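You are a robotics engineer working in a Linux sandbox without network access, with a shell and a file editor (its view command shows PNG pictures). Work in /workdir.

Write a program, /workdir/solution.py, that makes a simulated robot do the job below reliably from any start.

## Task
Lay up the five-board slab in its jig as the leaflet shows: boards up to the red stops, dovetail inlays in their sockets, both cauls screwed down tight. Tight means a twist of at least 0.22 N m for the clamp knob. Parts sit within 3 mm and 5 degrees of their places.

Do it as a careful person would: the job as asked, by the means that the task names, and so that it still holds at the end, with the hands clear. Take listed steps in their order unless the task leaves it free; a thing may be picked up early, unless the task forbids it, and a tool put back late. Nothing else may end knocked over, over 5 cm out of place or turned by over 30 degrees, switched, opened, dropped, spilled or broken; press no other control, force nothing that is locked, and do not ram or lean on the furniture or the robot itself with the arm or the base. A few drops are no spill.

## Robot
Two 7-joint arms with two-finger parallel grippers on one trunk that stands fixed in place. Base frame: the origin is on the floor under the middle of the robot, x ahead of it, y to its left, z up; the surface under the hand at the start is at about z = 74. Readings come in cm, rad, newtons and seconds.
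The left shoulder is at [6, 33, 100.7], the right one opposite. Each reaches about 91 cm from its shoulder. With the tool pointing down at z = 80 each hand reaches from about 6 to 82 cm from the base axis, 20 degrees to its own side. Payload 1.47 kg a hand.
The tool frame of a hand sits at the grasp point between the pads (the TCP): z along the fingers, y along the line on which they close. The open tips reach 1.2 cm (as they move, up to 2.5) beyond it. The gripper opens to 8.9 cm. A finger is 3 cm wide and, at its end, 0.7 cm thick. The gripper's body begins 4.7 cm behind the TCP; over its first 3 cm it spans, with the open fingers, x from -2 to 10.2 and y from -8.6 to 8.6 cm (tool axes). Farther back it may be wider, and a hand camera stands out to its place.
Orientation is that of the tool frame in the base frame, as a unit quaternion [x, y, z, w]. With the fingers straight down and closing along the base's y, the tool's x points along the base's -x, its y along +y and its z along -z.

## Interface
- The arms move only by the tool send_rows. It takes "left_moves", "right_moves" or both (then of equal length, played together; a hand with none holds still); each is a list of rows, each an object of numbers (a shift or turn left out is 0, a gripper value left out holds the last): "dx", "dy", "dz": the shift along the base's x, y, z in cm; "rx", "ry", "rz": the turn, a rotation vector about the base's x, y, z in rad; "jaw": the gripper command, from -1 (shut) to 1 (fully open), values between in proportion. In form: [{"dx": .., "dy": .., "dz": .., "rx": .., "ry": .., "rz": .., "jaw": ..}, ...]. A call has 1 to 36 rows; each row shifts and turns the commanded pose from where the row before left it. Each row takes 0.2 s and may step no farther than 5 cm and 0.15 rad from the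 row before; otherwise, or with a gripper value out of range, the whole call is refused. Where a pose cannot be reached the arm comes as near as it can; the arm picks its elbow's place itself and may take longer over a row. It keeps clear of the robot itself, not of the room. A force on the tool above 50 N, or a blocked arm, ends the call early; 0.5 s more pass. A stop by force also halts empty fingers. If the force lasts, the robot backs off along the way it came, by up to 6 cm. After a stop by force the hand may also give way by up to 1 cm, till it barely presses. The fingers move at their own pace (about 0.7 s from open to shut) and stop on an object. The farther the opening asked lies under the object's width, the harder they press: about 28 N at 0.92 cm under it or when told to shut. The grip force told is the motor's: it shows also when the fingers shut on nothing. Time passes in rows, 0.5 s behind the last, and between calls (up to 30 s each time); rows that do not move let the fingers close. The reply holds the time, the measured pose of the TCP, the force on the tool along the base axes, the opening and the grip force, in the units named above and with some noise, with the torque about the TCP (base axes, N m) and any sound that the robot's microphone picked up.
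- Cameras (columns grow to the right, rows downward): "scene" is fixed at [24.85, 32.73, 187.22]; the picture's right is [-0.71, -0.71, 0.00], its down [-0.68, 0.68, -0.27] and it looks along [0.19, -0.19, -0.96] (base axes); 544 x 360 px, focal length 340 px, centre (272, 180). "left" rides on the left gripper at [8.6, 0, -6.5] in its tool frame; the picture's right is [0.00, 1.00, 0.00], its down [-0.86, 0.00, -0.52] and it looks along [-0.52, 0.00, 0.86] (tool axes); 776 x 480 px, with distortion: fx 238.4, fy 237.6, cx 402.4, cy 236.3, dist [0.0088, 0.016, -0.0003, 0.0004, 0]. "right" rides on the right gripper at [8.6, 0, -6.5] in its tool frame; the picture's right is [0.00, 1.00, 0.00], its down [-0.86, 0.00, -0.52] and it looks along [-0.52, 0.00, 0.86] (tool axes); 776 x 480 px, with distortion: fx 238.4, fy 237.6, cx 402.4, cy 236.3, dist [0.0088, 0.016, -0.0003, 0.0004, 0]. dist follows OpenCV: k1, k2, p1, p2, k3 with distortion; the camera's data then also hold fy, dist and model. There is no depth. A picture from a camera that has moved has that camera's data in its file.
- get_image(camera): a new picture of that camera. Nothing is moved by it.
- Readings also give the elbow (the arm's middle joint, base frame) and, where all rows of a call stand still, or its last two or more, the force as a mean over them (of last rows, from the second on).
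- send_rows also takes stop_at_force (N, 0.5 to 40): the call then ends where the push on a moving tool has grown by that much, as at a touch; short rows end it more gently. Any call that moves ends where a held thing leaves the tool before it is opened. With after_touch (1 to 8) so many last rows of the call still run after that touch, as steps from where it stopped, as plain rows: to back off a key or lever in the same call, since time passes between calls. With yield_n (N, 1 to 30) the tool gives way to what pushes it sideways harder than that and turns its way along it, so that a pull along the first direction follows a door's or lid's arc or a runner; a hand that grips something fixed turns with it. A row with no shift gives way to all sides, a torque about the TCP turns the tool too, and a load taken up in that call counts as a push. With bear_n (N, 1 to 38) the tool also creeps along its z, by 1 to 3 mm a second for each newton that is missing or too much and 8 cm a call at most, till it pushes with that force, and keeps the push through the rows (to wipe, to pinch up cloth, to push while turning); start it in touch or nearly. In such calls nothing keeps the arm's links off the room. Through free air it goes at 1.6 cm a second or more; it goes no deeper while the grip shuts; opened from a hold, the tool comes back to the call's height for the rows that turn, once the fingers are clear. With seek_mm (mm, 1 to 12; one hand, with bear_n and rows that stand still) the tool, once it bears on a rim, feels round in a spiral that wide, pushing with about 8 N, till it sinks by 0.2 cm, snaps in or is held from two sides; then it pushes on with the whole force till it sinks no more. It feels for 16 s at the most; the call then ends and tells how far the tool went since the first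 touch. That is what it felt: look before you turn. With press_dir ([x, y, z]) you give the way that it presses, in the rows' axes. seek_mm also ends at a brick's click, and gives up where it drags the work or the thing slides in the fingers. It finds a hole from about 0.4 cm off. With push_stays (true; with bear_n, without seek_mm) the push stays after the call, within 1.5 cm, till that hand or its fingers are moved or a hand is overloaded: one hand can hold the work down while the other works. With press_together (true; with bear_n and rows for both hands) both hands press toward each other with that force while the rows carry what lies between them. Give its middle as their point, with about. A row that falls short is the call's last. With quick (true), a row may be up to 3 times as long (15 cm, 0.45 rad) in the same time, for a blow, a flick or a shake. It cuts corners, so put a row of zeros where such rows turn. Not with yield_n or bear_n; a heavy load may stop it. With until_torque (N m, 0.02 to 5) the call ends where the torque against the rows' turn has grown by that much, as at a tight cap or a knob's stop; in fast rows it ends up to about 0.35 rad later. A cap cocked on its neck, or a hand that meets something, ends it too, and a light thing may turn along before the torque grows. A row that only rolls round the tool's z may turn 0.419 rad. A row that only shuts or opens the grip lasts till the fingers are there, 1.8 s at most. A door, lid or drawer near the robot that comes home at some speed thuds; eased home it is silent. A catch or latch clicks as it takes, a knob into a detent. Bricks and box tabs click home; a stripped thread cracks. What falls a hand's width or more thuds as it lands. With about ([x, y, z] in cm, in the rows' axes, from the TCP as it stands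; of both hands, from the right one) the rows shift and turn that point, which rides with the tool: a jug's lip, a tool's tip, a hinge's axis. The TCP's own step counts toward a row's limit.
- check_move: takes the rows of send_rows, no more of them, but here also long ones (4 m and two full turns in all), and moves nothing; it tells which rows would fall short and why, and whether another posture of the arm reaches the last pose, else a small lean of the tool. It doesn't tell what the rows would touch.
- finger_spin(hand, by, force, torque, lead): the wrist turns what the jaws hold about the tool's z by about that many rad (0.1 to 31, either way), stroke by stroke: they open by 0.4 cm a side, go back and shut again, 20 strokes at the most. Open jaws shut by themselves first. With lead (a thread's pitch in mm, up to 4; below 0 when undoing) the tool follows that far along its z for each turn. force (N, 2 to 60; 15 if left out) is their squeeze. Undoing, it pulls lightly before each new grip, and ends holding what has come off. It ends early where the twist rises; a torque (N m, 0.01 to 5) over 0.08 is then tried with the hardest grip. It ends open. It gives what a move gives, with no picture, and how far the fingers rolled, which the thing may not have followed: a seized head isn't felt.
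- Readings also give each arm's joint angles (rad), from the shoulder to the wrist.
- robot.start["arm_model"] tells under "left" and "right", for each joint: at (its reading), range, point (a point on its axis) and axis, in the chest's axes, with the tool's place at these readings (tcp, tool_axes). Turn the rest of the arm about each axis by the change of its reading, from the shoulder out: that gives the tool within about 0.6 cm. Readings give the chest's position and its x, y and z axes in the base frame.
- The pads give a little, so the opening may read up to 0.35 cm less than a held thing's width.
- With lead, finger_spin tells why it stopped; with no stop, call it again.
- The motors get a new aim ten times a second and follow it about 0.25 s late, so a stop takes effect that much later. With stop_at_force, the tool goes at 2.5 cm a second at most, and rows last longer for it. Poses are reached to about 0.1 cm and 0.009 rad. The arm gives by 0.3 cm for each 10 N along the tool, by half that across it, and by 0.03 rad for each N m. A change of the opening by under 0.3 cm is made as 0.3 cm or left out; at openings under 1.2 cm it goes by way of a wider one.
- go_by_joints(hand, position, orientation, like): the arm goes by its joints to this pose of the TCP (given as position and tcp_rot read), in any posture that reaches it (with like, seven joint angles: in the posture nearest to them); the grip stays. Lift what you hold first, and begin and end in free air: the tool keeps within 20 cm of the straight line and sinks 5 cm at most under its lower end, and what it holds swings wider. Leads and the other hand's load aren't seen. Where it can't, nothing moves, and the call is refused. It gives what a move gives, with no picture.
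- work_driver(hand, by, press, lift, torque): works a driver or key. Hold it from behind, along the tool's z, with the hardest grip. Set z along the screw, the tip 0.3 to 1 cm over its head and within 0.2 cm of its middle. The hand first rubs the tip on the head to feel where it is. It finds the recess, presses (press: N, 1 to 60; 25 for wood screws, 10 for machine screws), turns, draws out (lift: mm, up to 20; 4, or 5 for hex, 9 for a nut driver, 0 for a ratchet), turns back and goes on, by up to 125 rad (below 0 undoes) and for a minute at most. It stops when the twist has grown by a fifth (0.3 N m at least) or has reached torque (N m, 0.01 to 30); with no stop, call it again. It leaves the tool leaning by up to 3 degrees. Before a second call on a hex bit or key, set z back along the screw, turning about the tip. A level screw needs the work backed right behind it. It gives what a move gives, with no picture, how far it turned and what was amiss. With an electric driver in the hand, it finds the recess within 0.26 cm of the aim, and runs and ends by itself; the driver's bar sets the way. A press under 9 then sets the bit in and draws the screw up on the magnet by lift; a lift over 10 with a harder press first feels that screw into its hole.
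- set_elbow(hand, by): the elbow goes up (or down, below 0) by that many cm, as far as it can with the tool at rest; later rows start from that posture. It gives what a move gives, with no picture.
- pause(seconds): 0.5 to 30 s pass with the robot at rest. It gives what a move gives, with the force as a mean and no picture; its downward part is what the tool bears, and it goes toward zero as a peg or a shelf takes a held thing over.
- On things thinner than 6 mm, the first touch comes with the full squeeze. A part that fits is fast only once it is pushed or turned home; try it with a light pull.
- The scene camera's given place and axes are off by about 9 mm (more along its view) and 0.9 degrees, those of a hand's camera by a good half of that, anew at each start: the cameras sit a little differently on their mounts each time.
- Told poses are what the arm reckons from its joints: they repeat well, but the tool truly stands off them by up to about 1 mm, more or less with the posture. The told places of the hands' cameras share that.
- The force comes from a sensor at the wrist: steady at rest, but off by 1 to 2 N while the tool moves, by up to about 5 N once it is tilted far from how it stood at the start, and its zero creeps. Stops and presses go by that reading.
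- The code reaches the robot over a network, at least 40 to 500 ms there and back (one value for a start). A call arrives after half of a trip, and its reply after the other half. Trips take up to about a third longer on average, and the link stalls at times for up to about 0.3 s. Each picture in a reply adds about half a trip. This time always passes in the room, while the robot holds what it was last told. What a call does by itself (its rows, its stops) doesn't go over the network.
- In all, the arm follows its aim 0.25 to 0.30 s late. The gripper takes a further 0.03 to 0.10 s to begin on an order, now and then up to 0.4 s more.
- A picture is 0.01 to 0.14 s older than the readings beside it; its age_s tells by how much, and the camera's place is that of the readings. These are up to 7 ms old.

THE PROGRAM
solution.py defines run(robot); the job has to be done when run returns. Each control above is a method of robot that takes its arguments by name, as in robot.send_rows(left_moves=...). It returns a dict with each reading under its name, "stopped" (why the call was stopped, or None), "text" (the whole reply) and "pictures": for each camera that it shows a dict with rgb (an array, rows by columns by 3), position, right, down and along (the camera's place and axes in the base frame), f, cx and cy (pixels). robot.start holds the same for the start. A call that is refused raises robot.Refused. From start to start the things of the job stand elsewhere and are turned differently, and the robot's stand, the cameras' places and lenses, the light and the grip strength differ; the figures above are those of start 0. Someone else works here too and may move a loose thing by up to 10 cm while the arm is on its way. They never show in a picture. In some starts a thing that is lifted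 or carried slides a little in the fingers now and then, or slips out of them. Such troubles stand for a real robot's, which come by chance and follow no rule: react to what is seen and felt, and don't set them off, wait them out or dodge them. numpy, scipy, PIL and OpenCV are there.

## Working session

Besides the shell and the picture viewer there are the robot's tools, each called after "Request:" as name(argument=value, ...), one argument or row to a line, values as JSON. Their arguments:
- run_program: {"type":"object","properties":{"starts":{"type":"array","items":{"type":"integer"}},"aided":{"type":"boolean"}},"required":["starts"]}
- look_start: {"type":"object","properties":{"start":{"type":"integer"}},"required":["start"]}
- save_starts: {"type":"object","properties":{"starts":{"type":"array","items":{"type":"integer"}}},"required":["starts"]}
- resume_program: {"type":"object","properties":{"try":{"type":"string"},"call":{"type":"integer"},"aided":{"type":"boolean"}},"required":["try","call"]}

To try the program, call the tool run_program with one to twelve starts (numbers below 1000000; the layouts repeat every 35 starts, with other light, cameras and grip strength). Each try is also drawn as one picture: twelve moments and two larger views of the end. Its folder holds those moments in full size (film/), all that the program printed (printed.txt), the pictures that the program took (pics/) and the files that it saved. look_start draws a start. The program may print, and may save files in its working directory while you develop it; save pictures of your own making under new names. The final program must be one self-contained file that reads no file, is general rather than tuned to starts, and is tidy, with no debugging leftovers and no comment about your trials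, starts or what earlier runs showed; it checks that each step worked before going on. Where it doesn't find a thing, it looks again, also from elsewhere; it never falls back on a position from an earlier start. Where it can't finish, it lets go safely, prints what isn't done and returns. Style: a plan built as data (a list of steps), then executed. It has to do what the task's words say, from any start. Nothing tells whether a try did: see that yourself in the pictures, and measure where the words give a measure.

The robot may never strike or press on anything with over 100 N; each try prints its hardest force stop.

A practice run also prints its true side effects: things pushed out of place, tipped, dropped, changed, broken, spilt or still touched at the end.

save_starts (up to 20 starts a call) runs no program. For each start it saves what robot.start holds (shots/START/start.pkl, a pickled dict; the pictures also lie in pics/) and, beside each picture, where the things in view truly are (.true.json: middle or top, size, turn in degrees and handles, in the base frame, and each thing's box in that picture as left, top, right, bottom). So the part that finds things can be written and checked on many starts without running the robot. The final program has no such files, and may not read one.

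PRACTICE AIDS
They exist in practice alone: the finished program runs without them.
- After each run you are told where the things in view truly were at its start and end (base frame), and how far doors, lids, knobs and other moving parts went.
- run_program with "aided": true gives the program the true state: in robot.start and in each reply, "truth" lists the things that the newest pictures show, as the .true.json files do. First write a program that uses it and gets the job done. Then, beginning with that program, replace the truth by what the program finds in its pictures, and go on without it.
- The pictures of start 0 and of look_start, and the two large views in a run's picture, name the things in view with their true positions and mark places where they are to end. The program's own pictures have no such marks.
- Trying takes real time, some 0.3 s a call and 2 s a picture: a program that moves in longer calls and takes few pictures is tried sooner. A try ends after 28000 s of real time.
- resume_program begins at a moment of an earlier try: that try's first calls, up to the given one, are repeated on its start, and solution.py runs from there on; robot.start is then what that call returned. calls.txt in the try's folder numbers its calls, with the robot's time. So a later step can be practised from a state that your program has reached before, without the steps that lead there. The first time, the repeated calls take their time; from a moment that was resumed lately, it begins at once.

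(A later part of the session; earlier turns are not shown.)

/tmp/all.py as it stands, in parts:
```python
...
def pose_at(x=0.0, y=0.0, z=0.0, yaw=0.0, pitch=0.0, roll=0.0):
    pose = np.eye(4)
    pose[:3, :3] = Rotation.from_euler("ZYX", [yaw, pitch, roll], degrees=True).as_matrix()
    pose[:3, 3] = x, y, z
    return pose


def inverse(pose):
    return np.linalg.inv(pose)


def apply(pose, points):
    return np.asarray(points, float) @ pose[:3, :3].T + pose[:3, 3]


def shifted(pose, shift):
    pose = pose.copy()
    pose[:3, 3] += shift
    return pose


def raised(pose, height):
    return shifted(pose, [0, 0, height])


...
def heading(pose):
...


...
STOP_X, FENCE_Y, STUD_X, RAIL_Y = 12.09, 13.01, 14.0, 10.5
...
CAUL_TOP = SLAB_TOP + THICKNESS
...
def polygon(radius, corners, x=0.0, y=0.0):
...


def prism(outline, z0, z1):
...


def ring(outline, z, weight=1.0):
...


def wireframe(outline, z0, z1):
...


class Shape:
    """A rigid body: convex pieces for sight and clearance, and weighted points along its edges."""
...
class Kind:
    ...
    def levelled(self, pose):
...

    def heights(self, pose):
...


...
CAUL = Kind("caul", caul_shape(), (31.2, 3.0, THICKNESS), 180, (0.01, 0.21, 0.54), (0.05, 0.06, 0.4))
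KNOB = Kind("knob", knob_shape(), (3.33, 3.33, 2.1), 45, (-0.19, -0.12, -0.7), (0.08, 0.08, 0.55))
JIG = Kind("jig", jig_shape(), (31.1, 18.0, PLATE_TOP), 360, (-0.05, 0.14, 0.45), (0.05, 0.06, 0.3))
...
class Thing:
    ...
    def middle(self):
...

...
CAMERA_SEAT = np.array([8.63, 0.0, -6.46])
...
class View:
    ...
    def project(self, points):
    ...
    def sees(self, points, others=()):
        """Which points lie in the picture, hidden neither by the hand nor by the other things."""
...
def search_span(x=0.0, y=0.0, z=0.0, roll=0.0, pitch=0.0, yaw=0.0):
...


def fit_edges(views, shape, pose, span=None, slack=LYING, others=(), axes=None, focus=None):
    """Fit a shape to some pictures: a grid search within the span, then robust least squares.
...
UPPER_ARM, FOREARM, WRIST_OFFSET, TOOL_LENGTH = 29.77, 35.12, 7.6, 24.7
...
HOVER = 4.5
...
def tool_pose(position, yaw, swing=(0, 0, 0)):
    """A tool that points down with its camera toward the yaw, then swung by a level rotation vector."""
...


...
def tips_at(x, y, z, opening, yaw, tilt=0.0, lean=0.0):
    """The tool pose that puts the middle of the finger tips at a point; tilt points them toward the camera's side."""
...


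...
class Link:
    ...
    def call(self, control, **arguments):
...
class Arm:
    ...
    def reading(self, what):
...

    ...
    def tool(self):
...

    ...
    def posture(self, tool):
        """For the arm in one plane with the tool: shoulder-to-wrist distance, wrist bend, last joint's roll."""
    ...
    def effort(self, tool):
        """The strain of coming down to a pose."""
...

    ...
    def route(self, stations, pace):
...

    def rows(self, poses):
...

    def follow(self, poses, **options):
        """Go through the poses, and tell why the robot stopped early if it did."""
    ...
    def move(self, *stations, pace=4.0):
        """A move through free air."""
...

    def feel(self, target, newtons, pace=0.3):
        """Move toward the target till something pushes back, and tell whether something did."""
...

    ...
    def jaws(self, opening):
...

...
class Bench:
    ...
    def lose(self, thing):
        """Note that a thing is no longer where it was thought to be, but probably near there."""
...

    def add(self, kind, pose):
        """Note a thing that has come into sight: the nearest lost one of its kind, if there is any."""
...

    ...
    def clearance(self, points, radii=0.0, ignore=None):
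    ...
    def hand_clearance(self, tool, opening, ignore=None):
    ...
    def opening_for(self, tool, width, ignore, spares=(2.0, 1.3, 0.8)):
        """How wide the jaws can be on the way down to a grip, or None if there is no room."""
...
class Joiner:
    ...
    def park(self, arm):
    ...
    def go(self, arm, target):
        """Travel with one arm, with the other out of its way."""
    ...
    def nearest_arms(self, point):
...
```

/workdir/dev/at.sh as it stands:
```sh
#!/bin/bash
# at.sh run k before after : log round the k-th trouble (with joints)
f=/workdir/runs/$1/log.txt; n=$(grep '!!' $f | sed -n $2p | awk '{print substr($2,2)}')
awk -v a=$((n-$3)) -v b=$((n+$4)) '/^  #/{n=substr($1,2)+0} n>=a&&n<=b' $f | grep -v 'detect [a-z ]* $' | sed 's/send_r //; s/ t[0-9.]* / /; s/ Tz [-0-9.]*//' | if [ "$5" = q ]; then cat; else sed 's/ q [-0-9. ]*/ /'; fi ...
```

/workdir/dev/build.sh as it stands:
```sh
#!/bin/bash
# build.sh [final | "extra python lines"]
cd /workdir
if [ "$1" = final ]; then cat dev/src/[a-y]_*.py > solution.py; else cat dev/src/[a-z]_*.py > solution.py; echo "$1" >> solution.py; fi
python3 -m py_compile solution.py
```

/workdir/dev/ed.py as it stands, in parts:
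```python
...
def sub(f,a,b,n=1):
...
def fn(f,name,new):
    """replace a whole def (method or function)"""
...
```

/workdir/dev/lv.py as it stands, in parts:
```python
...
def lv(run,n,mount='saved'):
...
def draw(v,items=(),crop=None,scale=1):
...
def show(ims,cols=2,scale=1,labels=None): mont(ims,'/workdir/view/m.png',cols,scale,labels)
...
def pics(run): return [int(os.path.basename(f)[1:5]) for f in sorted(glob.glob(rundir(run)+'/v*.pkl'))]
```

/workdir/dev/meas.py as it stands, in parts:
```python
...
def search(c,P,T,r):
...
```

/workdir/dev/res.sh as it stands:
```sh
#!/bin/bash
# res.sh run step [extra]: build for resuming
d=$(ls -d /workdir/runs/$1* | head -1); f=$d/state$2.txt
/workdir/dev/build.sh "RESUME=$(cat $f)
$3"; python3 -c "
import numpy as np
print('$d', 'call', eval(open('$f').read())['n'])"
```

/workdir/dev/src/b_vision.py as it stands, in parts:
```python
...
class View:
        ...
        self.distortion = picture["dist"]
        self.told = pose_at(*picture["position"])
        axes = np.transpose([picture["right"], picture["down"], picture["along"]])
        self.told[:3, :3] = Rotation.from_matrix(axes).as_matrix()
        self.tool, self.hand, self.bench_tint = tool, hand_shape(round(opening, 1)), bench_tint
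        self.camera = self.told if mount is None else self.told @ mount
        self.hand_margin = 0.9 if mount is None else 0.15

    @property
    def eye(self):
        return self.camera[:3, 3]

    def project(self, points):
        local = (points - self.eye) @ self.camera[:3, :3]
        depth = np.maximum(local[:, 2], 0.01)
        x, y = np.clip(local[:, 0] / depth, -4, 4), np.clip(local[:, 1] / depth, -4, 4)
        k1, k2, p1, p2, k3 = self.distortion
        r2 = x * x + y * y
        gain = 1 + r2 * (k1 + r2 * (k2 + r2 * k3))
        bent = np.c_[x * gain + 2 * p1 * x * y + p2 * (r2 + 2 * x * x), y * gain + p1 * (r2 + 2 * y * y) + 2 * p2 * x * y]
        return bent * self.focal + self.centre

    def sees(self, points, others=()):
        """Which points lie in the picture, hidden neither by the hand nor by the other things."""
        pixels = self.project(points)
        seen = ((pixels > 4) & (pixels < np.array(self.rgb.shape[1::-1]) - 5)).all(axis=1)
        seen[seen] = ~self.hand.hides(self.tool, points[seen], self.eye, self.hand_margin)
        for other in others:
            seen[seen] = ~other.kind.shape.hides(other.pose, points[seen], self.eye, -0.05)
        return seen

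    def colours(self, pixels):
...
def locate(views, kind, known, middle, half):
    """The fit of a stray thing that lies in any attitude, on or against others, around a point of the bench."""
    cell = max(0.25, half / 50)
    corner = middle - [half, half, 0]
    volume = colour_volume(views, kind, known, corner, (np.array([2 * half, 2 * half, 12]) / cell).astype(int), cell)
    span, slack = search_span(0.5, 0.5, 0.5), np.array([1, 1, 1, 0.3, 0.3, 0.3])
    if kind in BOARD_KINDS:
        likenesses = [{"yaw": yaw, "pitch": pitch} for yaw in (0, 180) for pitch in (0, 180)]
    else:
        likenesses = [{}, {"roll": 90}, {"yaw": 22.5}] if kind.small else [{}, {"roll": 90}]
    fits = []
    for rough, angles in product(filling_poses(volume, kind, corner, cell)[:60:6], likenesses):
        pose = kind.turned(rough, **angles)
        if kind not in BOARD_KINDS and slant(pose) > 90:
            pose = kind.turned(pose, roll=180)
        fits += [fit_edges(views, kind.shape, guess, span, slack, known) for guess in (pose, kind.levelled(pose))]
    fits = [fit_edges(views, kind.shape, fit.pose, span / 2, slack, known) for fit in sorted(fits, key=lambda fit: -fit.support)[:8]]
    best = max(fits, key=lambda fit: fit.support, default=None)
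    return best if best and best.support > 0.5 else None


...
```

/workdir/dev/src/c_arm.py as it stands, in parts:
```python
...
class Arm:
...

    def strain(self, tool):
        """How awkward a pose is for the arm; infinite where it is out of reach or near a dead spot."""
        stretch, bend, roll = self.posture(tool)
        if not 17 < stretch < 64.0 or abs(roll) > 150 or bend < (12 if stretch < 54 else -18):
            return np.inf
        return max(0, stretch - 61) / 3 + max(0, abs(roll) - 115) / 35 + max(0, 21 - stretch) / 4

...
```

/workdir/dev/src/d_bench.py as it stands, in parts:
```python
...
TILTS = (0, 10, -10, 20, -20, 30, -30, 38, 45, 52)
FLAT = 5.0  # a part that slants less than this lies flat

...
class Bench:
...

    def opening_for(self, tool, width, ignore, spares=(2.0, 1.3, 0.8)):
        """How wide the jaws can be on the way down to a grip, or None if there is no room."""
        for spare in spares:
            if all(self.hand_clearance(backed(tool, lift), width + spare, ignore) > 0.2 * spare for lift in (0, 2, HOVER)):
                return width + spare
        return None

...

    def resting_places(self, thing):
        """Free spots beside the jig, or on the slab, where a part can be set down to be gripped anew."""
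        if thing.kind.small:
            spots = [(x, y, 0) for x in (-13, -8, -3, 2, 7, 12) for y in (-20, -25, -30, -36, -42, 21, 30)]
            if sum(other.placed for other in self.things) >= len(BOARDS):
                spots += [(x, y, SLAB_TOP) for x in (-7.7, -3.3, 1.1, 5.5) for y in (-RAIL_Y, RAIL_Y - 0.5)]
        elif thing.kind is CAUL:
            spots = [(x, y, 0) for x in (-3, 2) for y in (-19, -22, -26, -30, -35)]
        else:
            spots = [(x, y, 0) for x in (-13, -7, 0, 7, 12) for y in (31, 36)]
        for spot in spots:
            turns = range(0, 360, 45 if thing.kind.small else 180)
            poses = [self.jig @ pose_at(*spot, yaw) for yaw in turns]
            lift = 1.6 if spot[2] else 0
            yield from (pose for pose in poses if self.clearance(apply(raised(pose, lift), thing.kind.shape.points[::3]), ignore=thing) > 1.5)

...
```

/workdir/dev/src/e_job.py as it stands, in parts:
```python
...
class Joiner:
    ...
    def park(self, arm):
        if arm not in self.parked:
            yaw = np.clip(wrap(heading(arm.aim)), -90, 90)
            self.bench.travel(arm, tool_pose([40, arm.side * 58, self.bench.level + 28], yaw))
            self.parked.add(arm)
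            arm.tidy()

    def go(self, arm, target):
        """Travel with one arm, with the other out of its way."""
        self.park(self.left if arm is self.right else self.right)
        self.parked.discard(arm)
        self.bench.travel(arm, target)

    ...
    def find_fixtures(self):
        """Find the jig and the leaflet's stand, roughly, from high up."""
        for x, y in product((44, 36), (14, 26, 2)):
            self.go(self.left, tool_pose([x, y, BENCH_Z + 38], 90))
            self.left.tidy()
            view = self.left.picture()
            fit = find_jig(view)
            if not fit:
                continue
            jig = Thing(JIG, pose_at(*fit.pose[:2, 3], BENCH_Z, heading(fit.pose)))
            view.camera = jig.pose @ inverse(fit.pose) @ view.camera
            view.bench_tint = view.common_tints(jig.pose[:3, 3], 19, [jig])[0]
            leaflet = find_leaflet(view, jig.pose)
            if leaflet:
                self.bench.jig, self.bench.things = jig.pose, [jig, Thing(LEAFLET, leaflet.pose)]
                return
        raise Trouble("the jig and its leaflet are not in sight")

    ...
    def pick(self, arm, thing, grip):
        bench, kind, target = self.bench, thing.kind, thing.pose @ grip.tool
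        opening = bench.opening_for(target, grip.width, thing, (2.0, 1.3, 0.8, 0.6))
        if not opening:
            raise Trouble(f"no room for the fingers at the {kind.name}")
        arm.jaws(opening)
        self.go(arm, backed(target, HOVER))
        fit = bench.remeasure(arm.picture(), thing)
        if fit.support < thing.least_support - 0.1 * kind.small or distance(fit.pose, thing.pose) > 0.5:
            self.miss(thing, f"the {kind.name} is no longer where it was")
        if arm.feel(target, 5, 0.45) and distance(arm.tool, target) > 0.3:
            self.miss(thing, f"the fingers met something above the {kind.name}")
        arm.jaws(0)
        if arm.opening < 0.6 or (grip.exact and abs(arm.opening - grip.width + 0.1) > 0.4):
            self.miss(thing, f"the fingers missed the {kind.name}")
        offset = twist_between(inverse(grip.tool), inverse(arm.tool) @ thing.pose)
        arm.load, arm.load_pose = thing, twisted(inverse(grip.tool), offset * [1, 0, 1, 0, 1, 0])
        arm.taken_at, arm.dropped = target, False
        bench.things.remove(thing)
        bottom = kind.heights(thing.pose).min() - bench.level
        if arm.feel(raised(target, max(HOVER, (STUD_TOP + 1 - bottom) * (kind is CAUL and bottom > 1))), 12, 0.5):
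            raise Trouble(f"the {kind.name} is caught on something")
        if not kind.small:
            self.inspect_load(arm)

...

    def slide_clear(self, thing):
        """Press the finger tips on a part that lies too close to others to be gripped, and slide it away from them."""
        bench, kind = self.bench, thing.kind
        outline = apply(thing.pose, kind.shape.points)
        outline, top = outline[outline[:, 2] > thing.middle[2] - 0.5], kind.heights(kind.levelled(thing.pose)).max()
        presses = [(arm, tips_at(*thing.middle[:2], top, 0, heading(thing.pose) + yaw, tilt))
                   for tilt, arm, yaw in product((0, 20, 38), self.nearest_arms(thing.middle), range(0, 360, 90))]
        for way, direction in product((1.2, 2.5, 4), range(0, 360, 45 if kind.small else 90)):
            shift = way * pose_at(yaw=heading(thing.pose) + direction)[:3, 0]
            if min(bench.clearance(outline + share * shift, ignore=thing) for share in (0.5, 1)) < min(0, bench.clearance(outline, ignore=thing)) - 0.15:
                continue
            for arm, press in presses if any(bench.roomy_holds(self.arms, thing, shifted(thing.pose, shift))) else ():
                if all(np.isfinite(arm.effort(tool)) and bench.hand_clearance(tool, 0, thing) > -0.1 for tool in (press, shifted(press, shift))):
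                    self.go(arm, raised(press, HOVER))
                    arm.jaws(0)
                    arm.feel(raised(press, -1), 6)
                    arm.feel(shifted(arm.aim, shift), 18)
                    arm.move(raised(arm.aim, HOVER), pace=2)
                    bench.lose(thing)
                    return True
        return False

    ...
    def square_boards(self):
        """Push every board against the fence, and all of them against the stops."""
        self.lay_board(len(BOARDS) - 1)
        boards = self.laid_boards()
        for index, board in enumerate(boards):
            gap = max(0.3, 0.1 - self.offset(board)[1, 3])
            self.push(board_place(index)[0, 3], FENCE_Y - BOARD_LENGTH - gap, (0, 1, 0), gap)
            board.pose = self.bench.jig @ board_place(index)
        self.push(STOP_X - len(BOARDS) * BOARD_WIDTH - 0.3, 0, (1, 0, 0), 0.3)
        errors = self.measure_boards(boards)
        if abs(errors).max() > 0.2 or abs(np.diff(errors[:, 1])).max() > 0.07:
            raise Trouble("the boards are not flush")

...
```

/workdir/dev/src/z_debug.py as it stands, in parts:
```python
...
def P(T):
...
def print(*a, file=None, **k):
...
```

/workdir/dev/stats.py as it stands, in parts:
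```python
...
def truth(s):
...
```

```bash
cd /workdir && cat > /tmp/e3.py <<'E'
exec(open('/workdir/dev/ed.py').read())
sub('b','''    fits = [fit_edges(views, kind.shape, fit.pose, span / 2, slack, known) for fit in sorted(fits, key=lambda fit: -fit.support)[:8]]
    best = max(fits, key=lambda fit: fit.support, default=None)
    return best if best and best.support > 0.5 else None
''','''    fits = [fit_edges(views, kind.shape, fit.pose, span / 2, slack, known) for fit in sorted(fits, key=merit)[-8:]]
    return max((fit for fit in fits if merit(fit) > 0.5), key=merit, default=None)
''')
sub('b','''    cell = max(0.25, half / 50)
''','''    def merit(fit):
        """The fit's support, less a share for sinking into the bench or other things, or for floating over them."""
        outline = apply(fit.pose, kind.shape.points)
        gap = min(outline[:, 2].min() - middle[2], *(thing.kind.shape.gap(thing.pose, outline).min() for thing in known))
        return fit.support - 0.5 * max(0, -gap - 0.2, min(gap - 0.4, 0.4))

    cell = max(0.25, half / 50)
''')
sub('e','np.diff(errors[:, 1])).max() > 0.07','np.diff(errors[:, 1])).max() > 0.1')
sub('d','''    def resting_places(self, thing):''','''    def slide_for(self, arms, thing):
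        """The (arm, tool, shift) by which finger tips pressed on a part can slide it to where it can be gripped, or None."""
        kind = thing.kind
        frame = pose_at(*thing.middle, heading(thing.pose) + 90 * np.argmax(kind.size[:2]))
        outline = apply(thing.pose, kind.shape.points)
        outline, top = outline[outline[:, 2] > thing.middle[2] - 0.5], np.ptp(kind.heights(kind.levelled(thing.pose))) / 2
        least, slides = min(0, self.clearance(outline, ignore=thing)) - 0.15, []
        for way, direction in product((1.5, 3, 5, 8, 12), range(0, 360, 45 if kind.small else 90)):
            shift = way * (frame @ pose_at(yaw=direction))[:3, 0]
            on_bench = apply(inverse(self.jig), thing.middle + shift)[0] > -STUD_X or shift[0] > -0.3
            if on_bench and all(self.clearance(outline + share * shift, ignore=thing) > least for share in (0.25, 0.5, 0.75, 1)):
                holds = islice(self.roomy_holds(arms, thing, shifted(thing.pose, shift), (2.0,)), 1)
                slides += [(cost + way / 4, shift, direction % 180 == 0 and not kind.small) for cost, _, _ in holds]
        for _, shift, lengthwise in sorted(slides, key=lambda slide: slide[0]):
            leads = np.array([8, 11, 4, 0]) * np.sign(shift @ frame[:3, 0]) if lengthwise else [0]
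            for tilt, lead, arm, yaw in product((0, 20, 38), leads, arms, range(0, 360, 45)):
                press = frame @ tips_at(lead, 0, top + 1.5 * np.sin(np.radians(tilt)), 0, yaw, tilt)
                tools = [shifted(press, share * shift) for share in (0, 0.3, 0.6, 1)]
                if all(np.isfinite(arm.effort(tool)) and self.hand_clearance(tool, 0, thing) > 0 for tool in tools):
                    return arm, press, shift
        return None

    def resting_places(self, thing):''')
fn('d','roomy_holds','''
    def roomy_holds(self, arms, thing, pose, spares=SPARES):
        """The holds, exact or not, for which the fingers have room."""
        return (hold for hold in self.holds(arms, thing, pose, False) if self.opening_for(pose @ hold[2].tool, hold[2].width, thing, spares))
''')
sub('d','ignore, spares=(2.0, 1.3, 0.8))','ignore, spares=SPARES)')
sub('d','FLAT = 5.0','SPARES = (2.0, 1.3, 0.8)  # how much wider than a part the jaws open, as there is room\nFLAT = 5.0')
sub('e','(2.0, 1.3, 0.8, 0.6)','(*SPARES, 0.6)')
fn('e','slide_clear','''
    def slide_clear(self, thing):
        """Press the finger tips on a part that lies too close to others to be gripped, and slide it away from them."""
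        slide = self.bench.slide_for(self.nearest_arms(thing.middle), thing)
        if slide:
            arm, press, shift = slide
            arm.jaws(0)
            self.go(arm, raised(press, HOVER))
            if arm.feel(raised(press, -0.8), 4):
                arm.follow([raised(arm.aim, -0.4)])
                arm.feel(shifted(arm.aim, shift), 18, 0.5)
            arm.move(raised(arm.aim, HOVER), pace=2)
            thing.pose = shifted(thing.pose, (arm.tool - press)[:3, 3] * [1, 1, 0])
            self.bench.lose(thing)
        return bool(slide)
''')
sub('c','''        stretch, bend, roll = self.posture(tool)
        if not 17 < stretch < 64.0 or abs(roll) > 150 or bend < (12 if stretch < 54 else -18):
            return np.inf
''','''        stretch, bend, roll = self.posture(tool)
        if not 17 < stretch < 64.0 or abs(roll) > 150 or bend < (12 if stretch < 54 else -18) or self.crowds_trunk(tool):
            return np.inf
''')
sub('c','''    def strain(self, tool):''','''    def crowds_trunk(self, tool):
        """Whether the hand, its camera, or the forearm where it crosses in front of the robot, comes too near that."""
        tips, camera, wrist = apply(tool, [(0, 0, 0), CAMERA_SEAT, (0, 0, -TOOL_LENGTH)])
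        reach = wrist - self.shoulder
        forearm = self.shoulder + reach / max(1, -reach[1] / self.shoulder[1])
        return min(tips[0] - 3, camera[0], forearm[0] - 3) < 15

    def strain(self, tool):''')
E
python3 /tmp/e3.py; cat > /tmp/x.py <<'E'
def EXPERIMENT(j):
    a=j.left;rb=j.link.robot;j.park(j.right)
    for arm in j.arms:
        for y in (-25,-10,5,20):
            row=''
            for x in (12,15,18,21,24):
                for yaw in (0,90,180):
                    T=tool_pose([x,arm.side*y,77],yaw+0.01);ps=arm.route([raised(T,10),T],4.0)
                    r=rb.check_move(**{arm.name+'_moves':arm.rows(ps[1::3]+ps[-1:])})
                    row+=('+' if r['every row is in reach'] else '-') if abs(arm.posture(T)[2])<160 else ' '
                row+='|'
            print(arm.name,y,row)
    def raw(T):
        ps=a.route([T],3.0);r=rb.send_rows(left_moves=a.rows(ps));j.link.readings=r;a.aim=T
        print(P(T),'->',P(a.tool),r['stopped'],[l for l in r['text'].split('\n') if not l.startswith(('left','right','chest','clock'))][:3])
    j.go(a,tool_pose([30,-10,88],0))
    raw(tool_pose([12,-22,88],0));raw(tool_pose([30,-10,88],0));a.aim=a.tool
    j.go(a,tool_pose([55,70,92],0));raw(tool_pose([72,85,92],0));raw(tool_pose([55,70,92],0));a.aim=a.tool
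    j.go(a,tool_pose([30,-10,88],0));raw(tool_pose([12,-22,88],0))
    j.link.call('go_by_joints',hand='left',position=a.reading('position'),orientation=a.reading('tcp_rot'),like=a.reading('joint angles'));a.aim=a.tool
    raw(tool_pose([30,-10,88],0))
E
dev/res.sh 015_start8 13 "$(cat /tmp/x.py)"
```

```text
/workdir/runs/015_start8 call 313
```

Request:
resume_program(
  try="015_start8",
  call=313,
)

```text
start 8: the program ran to its end; ended at 583 s after 2 calls; force stops 0; side effects: none; picture: runs/016_start8/film.png
truly, at the start (base frame, cm): grey slab board middle [40.9, 49.1, 75.0], turned -86.0 degrees; dovetail inlay middle [43.2, -39.3, 75.2], turned -165.0 degrees; dovetail inlay middle [56.7, -38.0, 75.2], turned -91.0 degrees; pink slab board middle [66.8, 52.5, 75.0], turned -68.0 degrees; dovetail inlay middle [73.0, -13.2, 75.2], turned 24.0 degrees; dovetail inlay middle [21.2, -24.8, 75.2], turned -14.0 degrees; cream slab board middle [24.9, 42.8, 75.0], turned -95.0 degrees; dovetail inlay middle [34.2, -27.1, 75.2], turned -33.0 degrees; red slab board middle [48.7, 46.6, 75.0], turned 93.0 degrees; dovetail inlay middle [55.9, -17.9, 75.2], turned -75.0 degrees; dovetail inlay middle [54.1, -31.5, 75.2], turned 129.0 degrees; brown slab board middle [32.7, 48.3, 75.0], turned -88.0 degrees; clamping caul middle [45.1, -3.3, 75.0], turned 96.0 degrees; clamping caul middle [41.2, -10.9, 75.0], turned -84.0 degrees; clamp knob middle [64.2, -16.3, 75.0], turned -101.0 degrees; clamp knob middle [47.8, -24.8, 75.0], turned -15.0 degrees
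truly, at the end (base frame, cm): grey slab board middle [32.8, 15.0, 78.0], turned -90.0 degrees; dovetail inlay middle [48.1, 19.4, 79.2], turned -90.0 degrees; dovetail inlay middle [43.8, 13.6, 79.2], turned -90.0 degrees; pink slab board middle [37.2, 15.0, 78.0], turned -90.0 degrees; dovetail inlay middle [73.0, -13.2, 75.2], turned 24.0 degrees; dovetail inlay middle [21.2, -24.8, 75.2], turned -14.0 degrees; cream slab board middle [41.6, 15.0, 78.0], turned -90.0 degrees; dovetail inlay middle [34.2, -27.1, 75.2], turned -33.0 degrees; red slab board middle [46.0, 15.0, 78.0], turned -90.0 degrees; dovetail inlay middle [48.2, 9.8, 79.2], turned -90.0 degrees; dovetail inlay middle [54.1, -31.5, 75.2], turned 129.0 degrees; brown slab board middle [50.4, 15.0, 78.0], turned -90.0 degrees; clamping caul middle [45.1, -3.3, 75.0], turned 96.0 degrees; clamping caul middle [41.2, -10.9, 75.0], turned -84.0 degrees; clamp knob middle [64.2, -16.3, 75.0], turned -101.0 degrees; clamp knob middle [47.8, -24.8, 75.0], turned -15.0 degrees
Traceback (most recent call last):
  File "solution.py", line 1913, in run
    try: _run(robot)
         ~~~~^^^^^^^
  File "solution.py", line 1806, in run
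    if not perform(joiner, step):
           ~~~~~~~^^^^^^^^^^^^^^
  File "solution.py", line 1899, in perform
    if EXPERIMENT: EXPERIMENT(joiner); raise KeyboardInterrupt
                   ~~~~~~~~~~^^^^^^^^
  File "solution.py", line 1928, in EXPERIMENT
    row+=('+' if r['every row is in reach'] else '-') if abs(arm.posture(T)[2])<160 else ' '
                 ~^^^^^^^^^^^^^^^^^^^^^^^^^
KeyError: 'every row is in reach'
```

```bash
cd /workdir && sed -i "s/r\['every row is in reach'\]/'every row is in reach' in r/" /tmp/x.py && dev/res.sh 015_start8 13 "$(cat /tmp/x.py)"
```

```text
/workdir/runs/015_start8 call 313
```

Request:
resume_program(
  try="015_start8",
  call=313,
)

```text
start 8: the program ran to its end; ended at 634 s after 131 calls; force stops 0; side effects: none; picture: runs/017_start8/film.png
truly, at the start (base frame, cm): grey slab board middle [40.9, 49.1, 75.0], turned -86.0 degrees; dovetail inlay middle [43.2, -39.3, 75.2], turned -165.0 degrees; dovetail inlay middle [56.7, -38.0, 75.2], turned -91.0 degrees; pink slab board middle [66.8, 52.5, 75.0], turned -68.0 degrees; dovetail inlay middle [73.0, -13.2, 75.2], turned 24.0 degrees; dovetail inlay middle [21.2, -24.8, 75.2], turned -14.0 degrees; cream slab board middle [24.9, 42.8, 75.0], turned -95.0 degrees; dovetail inlay middle [34.2, -27.1, 75.2], turned -33.0 degrees; red slab board middle [48.7, 46.6, 75.0], turned 93.0 degrees; dovetail inlay middle [55.9, -17.9, 75.2], turned -75.0 degrees; dovetail inlay middle [54.1, -31.5, 75.2], turned 129.0 degrees; brown slab board middle [32.7, 48.3, 75.0], turned -88.0 degrees; clamping caul middle [45.1, -3.3, 75.0], turned 96.0 degrees; clamping caul middle [41.2, -10.9, 75.0], turned -84.0 degrees; clamp knob middle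 [64.2, -16.3, 75.0], turned -101.0 degrees; clamp knob middle [47.8, -24.8, 75.0], turned -15.0 degrees
truly, at the end (base frame, cm): grey slab board middle [32.8, 15.0, 78.0], turned -90.0 degrees; dovetail inlay middle [48.1, 19.4, 79.2], turned -90.0 degrees; dovetail inlay middle [43.8, 13.6, 79.2], turned -90.0 degrees; pink slab board middle [37.2, 15.0, 78.0], turned -90.0 degrees; dovetail inlay middle [73.0, -13.2, 75.2], turned 24.0 degrees; dovetail inlay middle [21.2, -24.8, 75.2], turned -14.0 degrees; cream slab board middle [41.6, 15.0, 78.0], turned -90.0 degrees; red slab board middle [46.0, 15.0, 78.0], turned -90.0 degrees; dovetail inlay middle [48.2, 9.8, 79.2], turned -90.0 degrees; dovetail inlay middle [54.1, -31.5, 75.2], turned 129.0 degrees; brown slab board middle [50.4, 15.0, 78.0], turned -90.0 degrees; clamping caul middle [45.1, -3.3, 75.0], turned 96.0 degrees; clamping caul middle [41.2, -10.9, 75.0], turned -84.0 degrees; clamp knob middle [64.2, -16.3, 75.0], turned -101.0 degrees; clamp knob middle [47.8, -24.8, 75.0], turned -15.0 degrees; clamp knob middle [35.2, -34.0, 75.0], turned -104.0 degrees
left -25 - -|- -|- -|- -|+ +|
left -10 + +|+ +|+ +|+ +|+++|
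left 5 + +|+ +|+++|+++|+++|
left 20 ---|---|--+|+++|+++|
right -25 ---|---|++-|+++|+++|
right -10 +++|+++|+++|+++|+++|
right 5 +++|+++|+++|+++|+++|
right 20 ---|---|---|+++|+++|
(12.00 -22.00 88.00|0.0 0.0 0.0) -> (17.12 -18.67 87.97|0.1 -0.1 0.1) None []
(30.00 -10.00 88.00|0.0 0.0 0.0) -> (35.20 -6.59 88.05|0.0 -0.1 0.0) None []
(72.00 85.00 92.00|0.0 0.0 0.0) -> (61.73 76.00 91.95|0.1 0.2 -0.2) None []
(55.00 70.00 92.00|0.0 0.0 0.0) -> (44.75 60.99 92.01|-0.0 0.1 -0.1) None []
(12.00 -22.00 88.00|0.0 0.0 0.0) -> (17.12 -18.69 87.98|0.1 0.0 0.0) None []
(30.00 -10.00 88.00|0.0 0.0 0.0) -> (29.98 -9.97 87.96|0.1 0.1 -0.1) None []
```

```bash
cd /workdir && cat > /tmp/e3.py <<'E'
exec(open('/workdir/dev/ed.py').read())
fn('c','crowds_trunk','''
    def crowds_trunk(self, tool):
        """Whether the hand or the wrist comes too near the trunk or the other shoulder."""
        ends = apply(tool, [(0, 0, 0), (0, 0, -TOOL_LENGTH)])[:, :2]
        return ends[:, 0].min() < 14 or np.linalg.norm(ends - self.shoulder[:2] * [1, -1], axis=1).min() < 23
''')
fn('c','tidy','''
    @property
    def contortion(self):
        """How far the joints have wandered from the posture with the elbow up; from 1 on that matters."""
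        joints = self.reading("joint angles")
        return max(abs(joints[0]) / 1.8, abs(joints[2]) / 1.6, abs(joints[4]) / 1.3, 0.7 * (joints[5] < 0))

    def tidy(self):
        """Bring the elbow back up; the hand must be high above the bench."""
        out = self.tool[:3, 3] - self.shoulder
        like = [-self.side * np.arctan2(out[1], out[0]), 0, 0, self.reading("joint angles")[3], 0, 1,
                self.side * np.radians(self.posture(self.tool)[2])]
        self.link.call("go_by_joints", hand=self.name, position=self.reading("position"),
                       orientation=self.reading("tcp_rot"), like=[float(angle) for angle in like])
        self.aim = self.tool
''')
sub('e','''            self.parked.add(arm)
            arm.tidy()
''','''            self.parked.add(arm)
            if arm.contortion > 0.6:
                arm.tidy()
''')
sub('e','''            self.left.tidy()
''','')
sub('e','''        self.parked.discard(arm)
''','''        if arm.contortion > 1 and not arm.load:
            self.park(arm)
        self.parked.discard(arm)
''')
E
python3 /tmp/e3.py; python3 dev/names.py; dev/res.sh 015_start15 19 "UNTIL=20"
```

```text
undefined set()
unused []
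attrs? set()
1815 lines, longest 149
/workdir/runs/015_start15 call 523
```

Request:
resume_program(
  try="015_start15",
  call=523,
  aided=true,
)

```text
start 15: the program ran to its end; ended at 958 s after 43 calls; force stops 0; side effects: none; picture: runs/018_start15/film.png
truly, at the start (base frame, cm): grey slab board middle [56.1, 31.4, 75.0], turned -87.0 degrees; dovetail inlay middle [66.0, -45.2, 75.2], turned 52.0 degrees; dovetail inlay middle [78.8, -33.5, 75.2], turned 175.0 degrees; pink slab board middle [73.9, 28.1, 75.0], turned -98.0 degrees; dovetail inlay middle [68.6, -35.7, 75.2], turned -159.0 degrees; dovetail inlay middle [42.6, -20.6, 75.2], turned 63.0 degrees; cream slab board middle [39.7, 29.9, 75.0], turned -90.0 degrees; dovetail inlay middle [68.1, -19.4, 75.2], turned -99.0 degrees; red slab board middle [64.2, 29.7, 75.0], turned 90.0 degrees; dovetail inlay middle [55.4, -17.7, 75.2], turned 9.0 degrees; dovetail inlay middle [58.2, -36.2, 75.2], turned 147.0 degrees; brown slab board middle [48.0, 31.0, 75.0], turned -94.0 degrees; clamping caul middle [73.6, -6.0, 75.0], turned -179.0 degrees; clamping caul middle [54.1, -26.3, 75.0], turned -92.0 degrees; clamp knob middle [85.7, -23.4, 75.0], turned -121.0 degrees; clamp knob middle [47.5, -33.0, 75.0], turned -72.0 degrees
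truly, at the end (base frame, cm): grey slab board middle [47.8, 0.0, 78.0], turned -90.0 degrees; dovetail inlay middle [63.2, -5.2, 79.2], turned 90.0 degrees; dovetail inlay middle [50.0, -3.0, 79.2], turned -90.0 degrees; pink slab board middle [52.2, 0.0, 78.0], turned -90.0 degrees; dovetail inlay middle [58.8, -1.4, 79.2], turned -90.0 degrees; dovetail inlay middle [63.2, 4.5, 79.2], turned 91.0 degrees; cream slab board middle [56.6, 0.0, 78.0], turned -90.0 degrees; dovetail inlay middle [54.4, -6.1, 79.2], turned -90.0 degrees; red slab board middle [61.0, 0.0, 78.0], turned -90.0 degrees; dovetail inlay middle [50.0, 6.1, 79.2], turned 90.0 degrees; dovetail inlay middle [54.4, 2.1, 79.2], turned -90.0 degrees; brown slab board middle [65.4, 0.0, 78.0], turned -90.0 degrees; clamping caul middle [55.6, -10.5, 80.0], turned -90.0 degrees; clamping caul middle [55.5, 10.5, 80.0], turned -90.0 degrees; clamp knob middle [85.7, -23.4, 75.0], turned -121.0 degrees; clamp knob middle [47.5, -33.0, 75.0], turned -72.0 degrees
```

```bash
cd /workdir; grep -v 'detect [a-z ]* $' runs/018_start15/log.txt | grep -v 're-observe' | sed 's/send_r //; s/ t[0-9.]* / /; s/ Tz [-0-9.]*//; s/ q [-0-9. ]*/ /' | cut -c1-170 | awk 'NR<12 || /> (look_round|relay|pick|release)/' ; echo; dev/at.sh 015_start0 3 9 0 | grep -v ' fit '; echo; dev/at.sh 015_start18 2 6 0
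```

```text
== STEP 19 fit the right caul after call 523 cpu 1
 > relay caul None
 > drag_nearer False
  #524 r 1 (60.80 10.54 86.39|-0.0 -10.8 0.1) F [-0.26, 0.39, 0.34] w 0.0 
  #525 r 17 (73.86 -13.81 83.10|-89.0 -0.2 -0.0) F [-0.1, 0.5, 0.6] w 0.0 
  #526 r 20 stop_at=4 (73.87 -13.84 78.37|-89.0 -0.2 -0.0) F [-0.3, 0.3, 1.3] w 0.0 {'stopped': "stopped in row 19 (right hand): touch"}
  #527 r 1 (73.95 -13.83 78.37|-89.0 -0.1 0.2) F [-1.7, -0.3, 5.6] w 0.0 
  #528 r 13 stop_at=18 (74.05 -18.49 78.37|-88.9 -0.0 0.3) F [-1.0, 2.7, 5.0] w 0.0 
  #529 r 5 (73.87 -18.77 82.33|-89.0 -0.2 0.2) F [0.0, 0.7, 0.6] w 0.0 
 > lose caul (73.70 -10.77 74.02|-88.8 -0.0 0.0) by slide_clear TRUE [('clamp', [73.9, -10.7, 75.0], -180.0, 0)]
 > slide_clear True
 > look_round caul [ 73.7  -10.77  76.52] 10 views 3 -> [ 73.9  -10.73  74.95] (73.90 -10.73 73.95|90.3 0.1 0.2) slant 0 sup 0.98 TRUE [('clamp', [73.9, -10.7, 75.0], -18
 > pick right caul (73.99 -10.73 73.94|90.2 0.0 0.0) grip (-6.12 0.00 2.91|180.0 10.0 0.0) exact True load (-5.46 0.00 3.89|180.0 -9.9 0.0)
 > release caul in jig (0.08 -10.45 4.96|179.9 0.0 0.4)

  #428 r 12 stop_at=5 (71.95 -15.42 77.52|-31.1 0.2 -0.1) F [0.0, 0.6, -0.3] w 5.6 
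  #429 r 1 (71.95 -15.43 77.52|-31.1 0.3 0.0) F [0.25, 0.57, -0.23] w 3.6 
  #430 r 11 stop_at=12 (71.92 -15.44 82.05|-31.1 0.3 0.0) F [0.6, 0.7, -0.8] w 3.6 
 > pick right inlay (71.94 -15.38 74.02|59.2 -0.0 0.0) grip (0.00 0.00 3.60|-90.0 0.0 0.0) exact True load (-0.02 -0.00 3.50|-90.0 0.0 -0.2)
  #431 r 23 (39.94 1.06 85.00|89.7 0.4 -0.2) F [0.7, 0.4, -0.2] w 3.6 
  #432 r 1 (39.95 1.05 85.00|89.6 0.4 -0.2) F [0.66, 0.43, -0.14] w 3.6 
  #433 PIC right
 > inspect_load (-0.02 -0.00 3.72|-90.0 0.0 -0.2)
  #434 r 5 (39.98 7.08 85.21|89.6 0.4 -0.2) F [0.5, 0.1, 0.1] w 3.6 
  #435 r 5 (39.98 7.05 82.97|89.6 0.4 -0.1) F [0.5, 0.3, 0.1] w 3.6 
  #436 r 6 (40.01 7.01 82.47|89.7 0.4 -0.2) F [-0.8, -1.5, 4.2] w 3.6 
  #437 r 10 stop_at=8 (39.98 6.99 82.45|89.6 0.4 -0.1) F [0.4, 0.3, -0.2] w 3.6 {'stopped': "stopped in row 4 (right hand): touch"}
!! #437 set inlay 2 between pink and grey: the inlay does not go home

  #587 PIC left
    fit re-pick knob seen 1.00 sup 0.76 col 0.98 [ 0.02 -0.05]
  #588 l 12 stop_at=5 (47.81 -25.94 77.02|-66.7 -10.1 0.1) F [-0.7, 0.2, -0.3] w 5.36 
  #589 l 1 (47.84 -25.93 77.06|-66.7 -10.1 0.1) F [-0.79, 0.31, -0.35] w 3.31 
  #590 l 11 stop_at=12 (47.86 -25.93 81.55|-66.7 -10.1 0.1) F [-0.8, 0.2, -0.6] w 3.31 
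 > pick left knob (47.99 -26.26 74.09|23.2 0.0 0.0) grip (0.00 0.28 2.93|-90.0 -10.0 0.0) exact True load (-0.16 -0.00 2.99|-90.0 0.0 10.1)
  #591 l 29 (68.24 20.73 87.13|-0.1 -10.3 0.0) F [-0.8, 0.2, -0.5] w 3.31 
  #592 l 1 (68.22 20.69 87.13|-0.2 -10.3 0.0) F [-0.91, 0.22, -0.56] w 3.31 
  #593 PIC left
    fit inspect_load seen 0.69 sup 0.13 [-0.13  0.12  0.71] [ 0.  0. -0.]
!! #593 run down the far left knob: the knob is not clear in the fingers
```

```bash
cd /workdir && cat > /tmp/b.py <<'E'
exec(open('/workdir/dev/lv.py').read())
import re
ims=[]
n6=int(re.search(r'!! #(\d+)',open('runs/015_start6/log.txt').read())[1])
for r,n in (('015_start18',593),('015_start0',433),('015_start6',max(p for p in pics('015_start6') if p<n6))):
    v=lv(r,n);k=v.arm['load'].kind;T=v.tool@v.arm['load_pose'];c=Thing(k,T).middle
    t=min(v.truth,key=lambda t:np.linalg.norm(t['centre']-c));print(t['name'],(t['centre']-c)@v.tool[:3,:3],t['tilt'])
    ims.append(draw(v,[(k.shape,T)],(345,150,465,270),3.5))
show(ims,3)
E
OMP_NUM_THREADS=1 python3 /tmp/b.py; grep -h 'TRUE load' runs/015_*/log.txt | cut -c1-110 | head -12; grep -h '> lose' runs/015_start{0,2,4,6,13,18}/log.txt | cut -c1-170
```

```text
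dovetail inlay [-1.44  6.29  5.85] 0
dovetail inlay [ 0.1   0.04 -0.  ] 0
dovetail inlay [ 0.19 -0.    0.04] 0
    TRUE load off (tool axes) [ 0.26 -0.21  4.14] tilt 0 yaw -92.0 pink slab board
    TRUE load off (tool axes) [0.09 0.03 0.32] tilt 0 yaw -90.0 dovetail inlay
    TRUE load off (tool axes) [0.38 0.09 0.55] tilt 1 yaw -89.0 dovetail inlay
    TRUE load off (tool axes) [-0.28 -0.07  0.1 ] tilt 2 yaw 23.0 clamp knob
    TRUE load off (tool axes) [0.08 0.05 0.43] tilt 0 yaw -90.0 red slab board
    TRUE load off (tool axes) [-0.05 -0.    0.57] tilt 4 yaw -90.0 clamping caul
    TRUE load off (tool axes) [ 0.05 -0.04  0.37] tilt 0 yaw -90.0 dovetail inlay
 > lose brown board (37.96 39.38 73.99|-2.0 -0.0 0.0) by miss TRUE [('brown', [36.8, 45.2, 75.0], -92.0, 0)]
 > lose pink board (60.82 38.39 78.14|-2.3 0.3 -0.2) by recover TRUE [('pink ', [61.0, 38.1, 75.0], -92.0, 0)]
 > lose inlay (71.88 -15.35 73.80|59.3 -0.3 -0.4) by recover TRUE [('dovet', [72.0, -15.4, 75.2], -31.0, 0)]
 > lose inlay (65.09 -39.62 74.03|139.3 -0.0 -0.0) by miss TRUE [('dovet', [61.2, -46.2, 75.2], -137.0, 0), ('dovet', [57.4, -38.2, 75.2], 82.0, 0), ('dovet', [58.7, -31.
 > lose brown board (33.45 26.51 74.06|-0.7 -0.0 -0.0) by observe TRUE [('brown', [33.4, 26.5, 75.0], -91.0, 0)]
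 > lose knob (31.94 -44.91 74.07|8.5 -0.0 0.0) by observe TRUE []
 > lose brown board (47.40 33.97 74.06|-0.2 -0.0 0.0) by observe TRUE [('brown', [47.6, 34.3, 75.0], -90.0, 0)]
 > lose inlay (55.18 -44.77 73.76|48.8 -0.0 -0.2) by recover TRUE [('dovet', [55.3, -44.8, 75.2], 139.0, 0)]
 > lose caul (55.45 -20.64 74.05|-0.0 0.0 0.0) by miss TRUE [('clamp', [55.0, -14.9, 75.0], -91.0, 0)]
 > lose caul (54.05 -14.82 73.96|-1.1 -0.0 1.2) by observe TRUE [('clamp', [55.0, -14.9, 75.0], -91.0, 0)]
 > lose knob (68.75 -26.66 73.98|-14.7 0.1 -0.1) by recover TRUE []
 > lose knob (61.94 -35.26 74.00|4.4 0.0 -0.0) by observe TRUE []
 > lose brown board (52.87 38.33 74.06|0.3 -0.0 0.1) by miss TRUE [('brown', [54.1, 41.1, 75.0], -90.0, 0)]
 > lose inlay (65.92 -0.48 79.05|134.9 0.0 0.0) by observe TRUE [('dovet', [66.6, -0.8, 80.2], -110.0, 0)]
 > lose knob (47.99 -26.34 74.32|23.4 0.1 0.5) by recover TRUE [('clamp', [52.2, -33.2, 75.0], 144.0, 0)]
```

View /workdir/view/m.png

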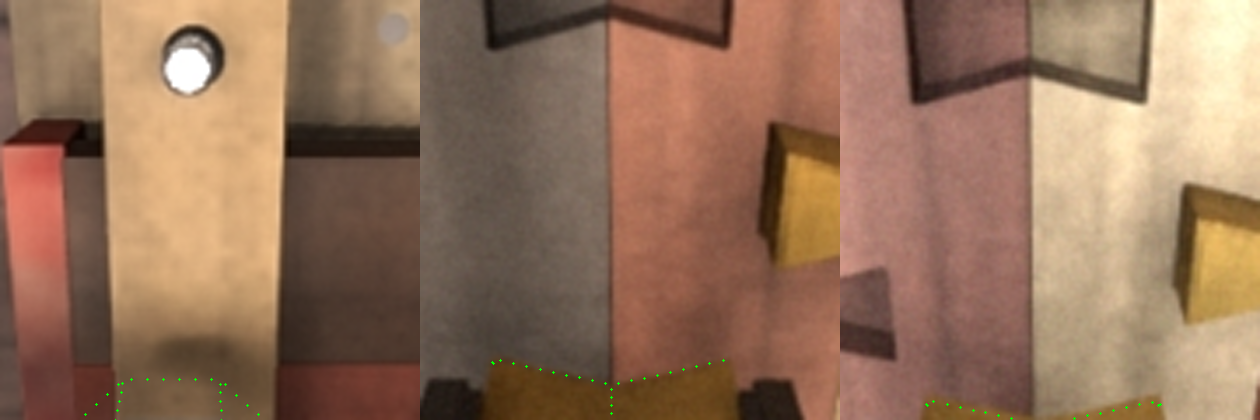

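```bash
cd /workdir && cat > /tmp/b.py <<'E'
exec(open('/workdir/dev/lv.py').read())
import re
ims=[];r='015_start18'
for n in [p for p in pics(r) if p>=593 and lv(r,p).arm['load']][:3]:
    v=lv(r,n);k=v.arm['load'].kind;T=v.tool@v.arm['load_pose']
    ims.append(draw(v,[(k.shape,T)],(345,225,465,345),3))
show(ims,3)
for f in sorted(glob.glob('runs/015_*/log.txt')):
    out=[]
    for st in open(f).read().split('== STEP ')[1:]:
        if re.match(r'\d+ (set inlay|fit the|run down)',st):
            seg=st[st.rfind('> pick'):st.rfind('> release')];out.append(st.split()[1][0]+str(seg.count('send_r')))
    print(f[5:16],*out)
E
OMP_NUM_THREADS=1 python3 /tmp/b.py; grep -h 'fit re-pick' runs/015_*/log.txt | awk '{k=$3; for(i=1;i<=NF;i++) if($i=="sup") s=$(i+1); if(!(k in m)||s<m[k]) if(s>0.45) m[k]=s} END{for(k in m) printf "%s %s; ",k,m[k]; print ""}'; grep -h -B1 '> lose.*by observe' runs/015_*/log.txt | grep 'fit re' | cut -c1-80
```

```text
015_start0/ s8 s16 s11 s17 s14 s9 s16 f10 f10 r11 r12 r7 r11
015_start13 s8 s11 s9 s13 s8 s13 s12 f11 f9 r12 r7 r7 r7
015_start15 s18 s8 s9 s13 s12 s15 s12 f12 f0
015_start18 s12 s10 s9 s14 s8 s9 s11 f11 f9 r9 r7 r19 r9
015_start2/ s11 s17 s18 s10 s17 s18 s21 f14 f10 r11 r23 r10 r11
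015_start4/ s9 s9 s8 s12 s11 s16 s11 f14 f9 r7 r9 r7 r10
015_start6/ s8 s13 s16 s9 s15 s18 s9 f9 f9 r10 r8 r7 r8
015_start8/ s27 s18 s12 s0
brown 0.61; grey 0.95; red 0.80; caul 0.70; cream 0.96; inlay 0.46; pink 0.95; knob 0.68; 
    fit re-observe knob seen 1.00 sup 0.65 col 0.00 [-0.02 -0.01]
    fit re-observe inlay seen 1.00 sup 0.23 col 0.76 [ 0.64 -0.25]
    fit re-observe brown board seen 1.00 sup 0.61 col 0.93 [0.03 0.  ]
    fit re-observe knob seen 1.00 sup 0.42 col 0.80 [-0.07 -0.07]
    fit re-observe brown board seen 1.00 sup 0.61 col 0.91 [0.08 0.29]
    fit re-observe caul seen 1.00 sup 0.58 col 0.94 [-0.37 -0.02]
    fit re-observe brown board seen 1.00 sup 0.60 col 0.94 [-0.01  0.02]
    fit re-observe knob seen 1.00 sup 0.48 col 0.85 [0.2  0.04]
```

View /workdir/view/m.png

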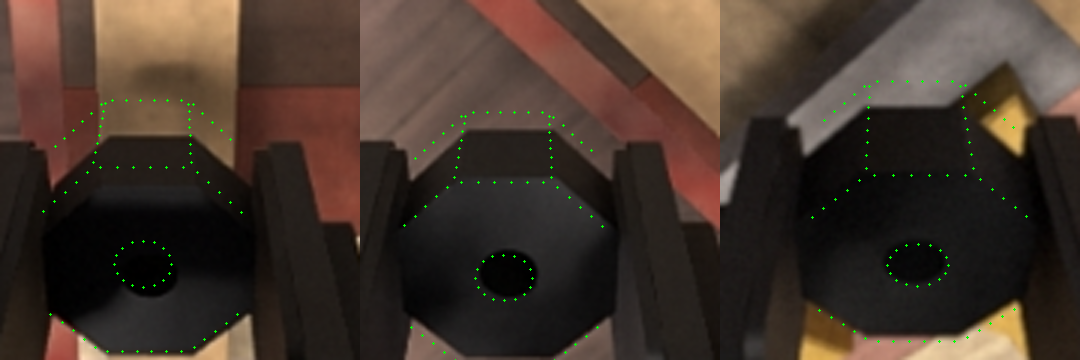

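```bash
cd /workdir && cat > /tmp/b.py <<'E'
exec(open('/workdir/dev/lv.py').read())
c=[]
for s in (0,4,6,13,18):
    r=f'015_start{s}'
    for n in pics(r)[-12:]:
        v=lv(r,n)
        for t in v.things:
            if t.kind is KNOB and t.placed and v.sees(apply(t.pose,KNOB.shape.corners),[o for o in v.things if o is not t and o.kind is not JIG and o.kind is not CAUL]).all():
                d=v.eye-t.middle;D=np.linalg.norm(d);c.append((D*(d[2]/D)**1.2,r,n,t.pose))
c.sort(key=lambda a:a[0]);ims=[]
for _,r,n,T in c[:4]:
    v=lv(r,n);u,w=v.project(apply(T,[(0,0,1)]))[0].astype(int);v.rgb=255*(v.rgb/255)**0.55
    ims.append(draw(v,[],(max(0,u-40),max(0,w-40),u+40,w+40),4))
show(ims,4)
E
OMP_NUM_THREADS=1 python3 /tmp/b.py
```

```text
(no output)
```

View /workdir/view/m.png

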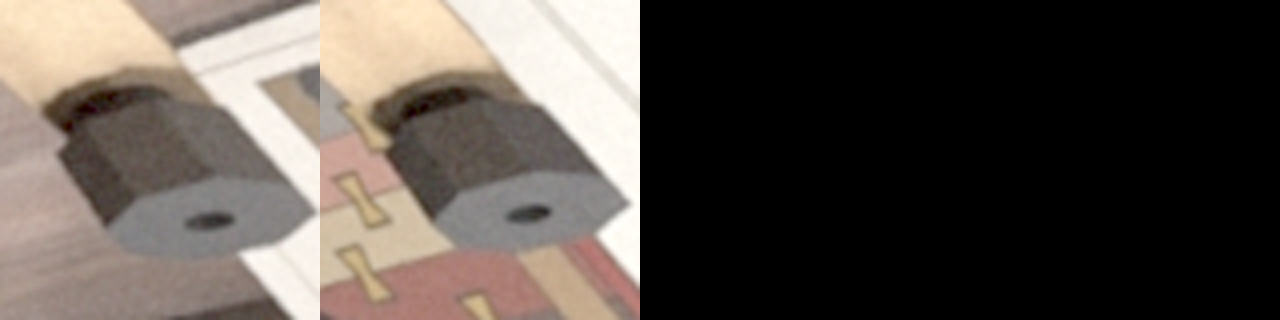

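```bash
cd /workdir; sed -i '/^c.sort/,$d' /tmp/b.py; cat >> /tmp/b.py <<'E'
c.sort(key=lambda a:a[0]);ims=[]
def shp(z0,R,top=2.1):
    o=polygon(1.8,8);k=polygon(R,16)
    return Shape([prism(o,z0,top),prism(k,0,z0)],wireframe(o,z0,top)+ring(polygon(0.43,16),top)+ring(k,0,0.4))
_,r,n,T=c[0];v=lv(r,n);T=raised(T,v.jig[2,3]+CAUL_TOP-T[2,3])
for top in (2.0,2.1,2.2):
  print(top,[(z0,round(float(fit_edges([v,lv(*c[1][1:3])],shp(z0,1.2,top),T,search_span(.3,.3,yaw=10)).support),2)) for z0 in (0.3,0.4,0.5,0.6,0.7)])
u,w=v.project(apply(T,[(0,0,1)]))[0].astype(int);f=fit_edges([v],shp(0.5,1.2),T,search_span(.3,.3,yaw=10));v.rgb=255*(v.rgb/255)**0.55
for R in (1.1,1.3): ims.append(draw(v,[(shp(0.5,R),f.pose)],(max(0,u-40),max(0,w-35),u+45,w+35),6))
show(ims,2);print([ (t['size'],t['foot_top_z']) for t in truth(0) if 'knob' in t['name']][0])
E
OMP_NUM_THREADS=1 python3 /tmp/b.py
```

```text
2.0 [(0.3, 0.83), (0.4, 0.83), (0.5, 0.83), (0.6, 0.86), (0.7, 0.83)]
2.1 [(0.3, 0.79), (0.4, 0.81), (0.5, 0.8), (0.6, 0.79), (0.7, 0.83)]
2.2 [(0.3, 0.78), (0.4, 0.78), (0.5, 0.8), (0.6, 0.8), (0.7, 0.8)]
([3.6, 3.6, 2.1], [74.0, 76.1])
```

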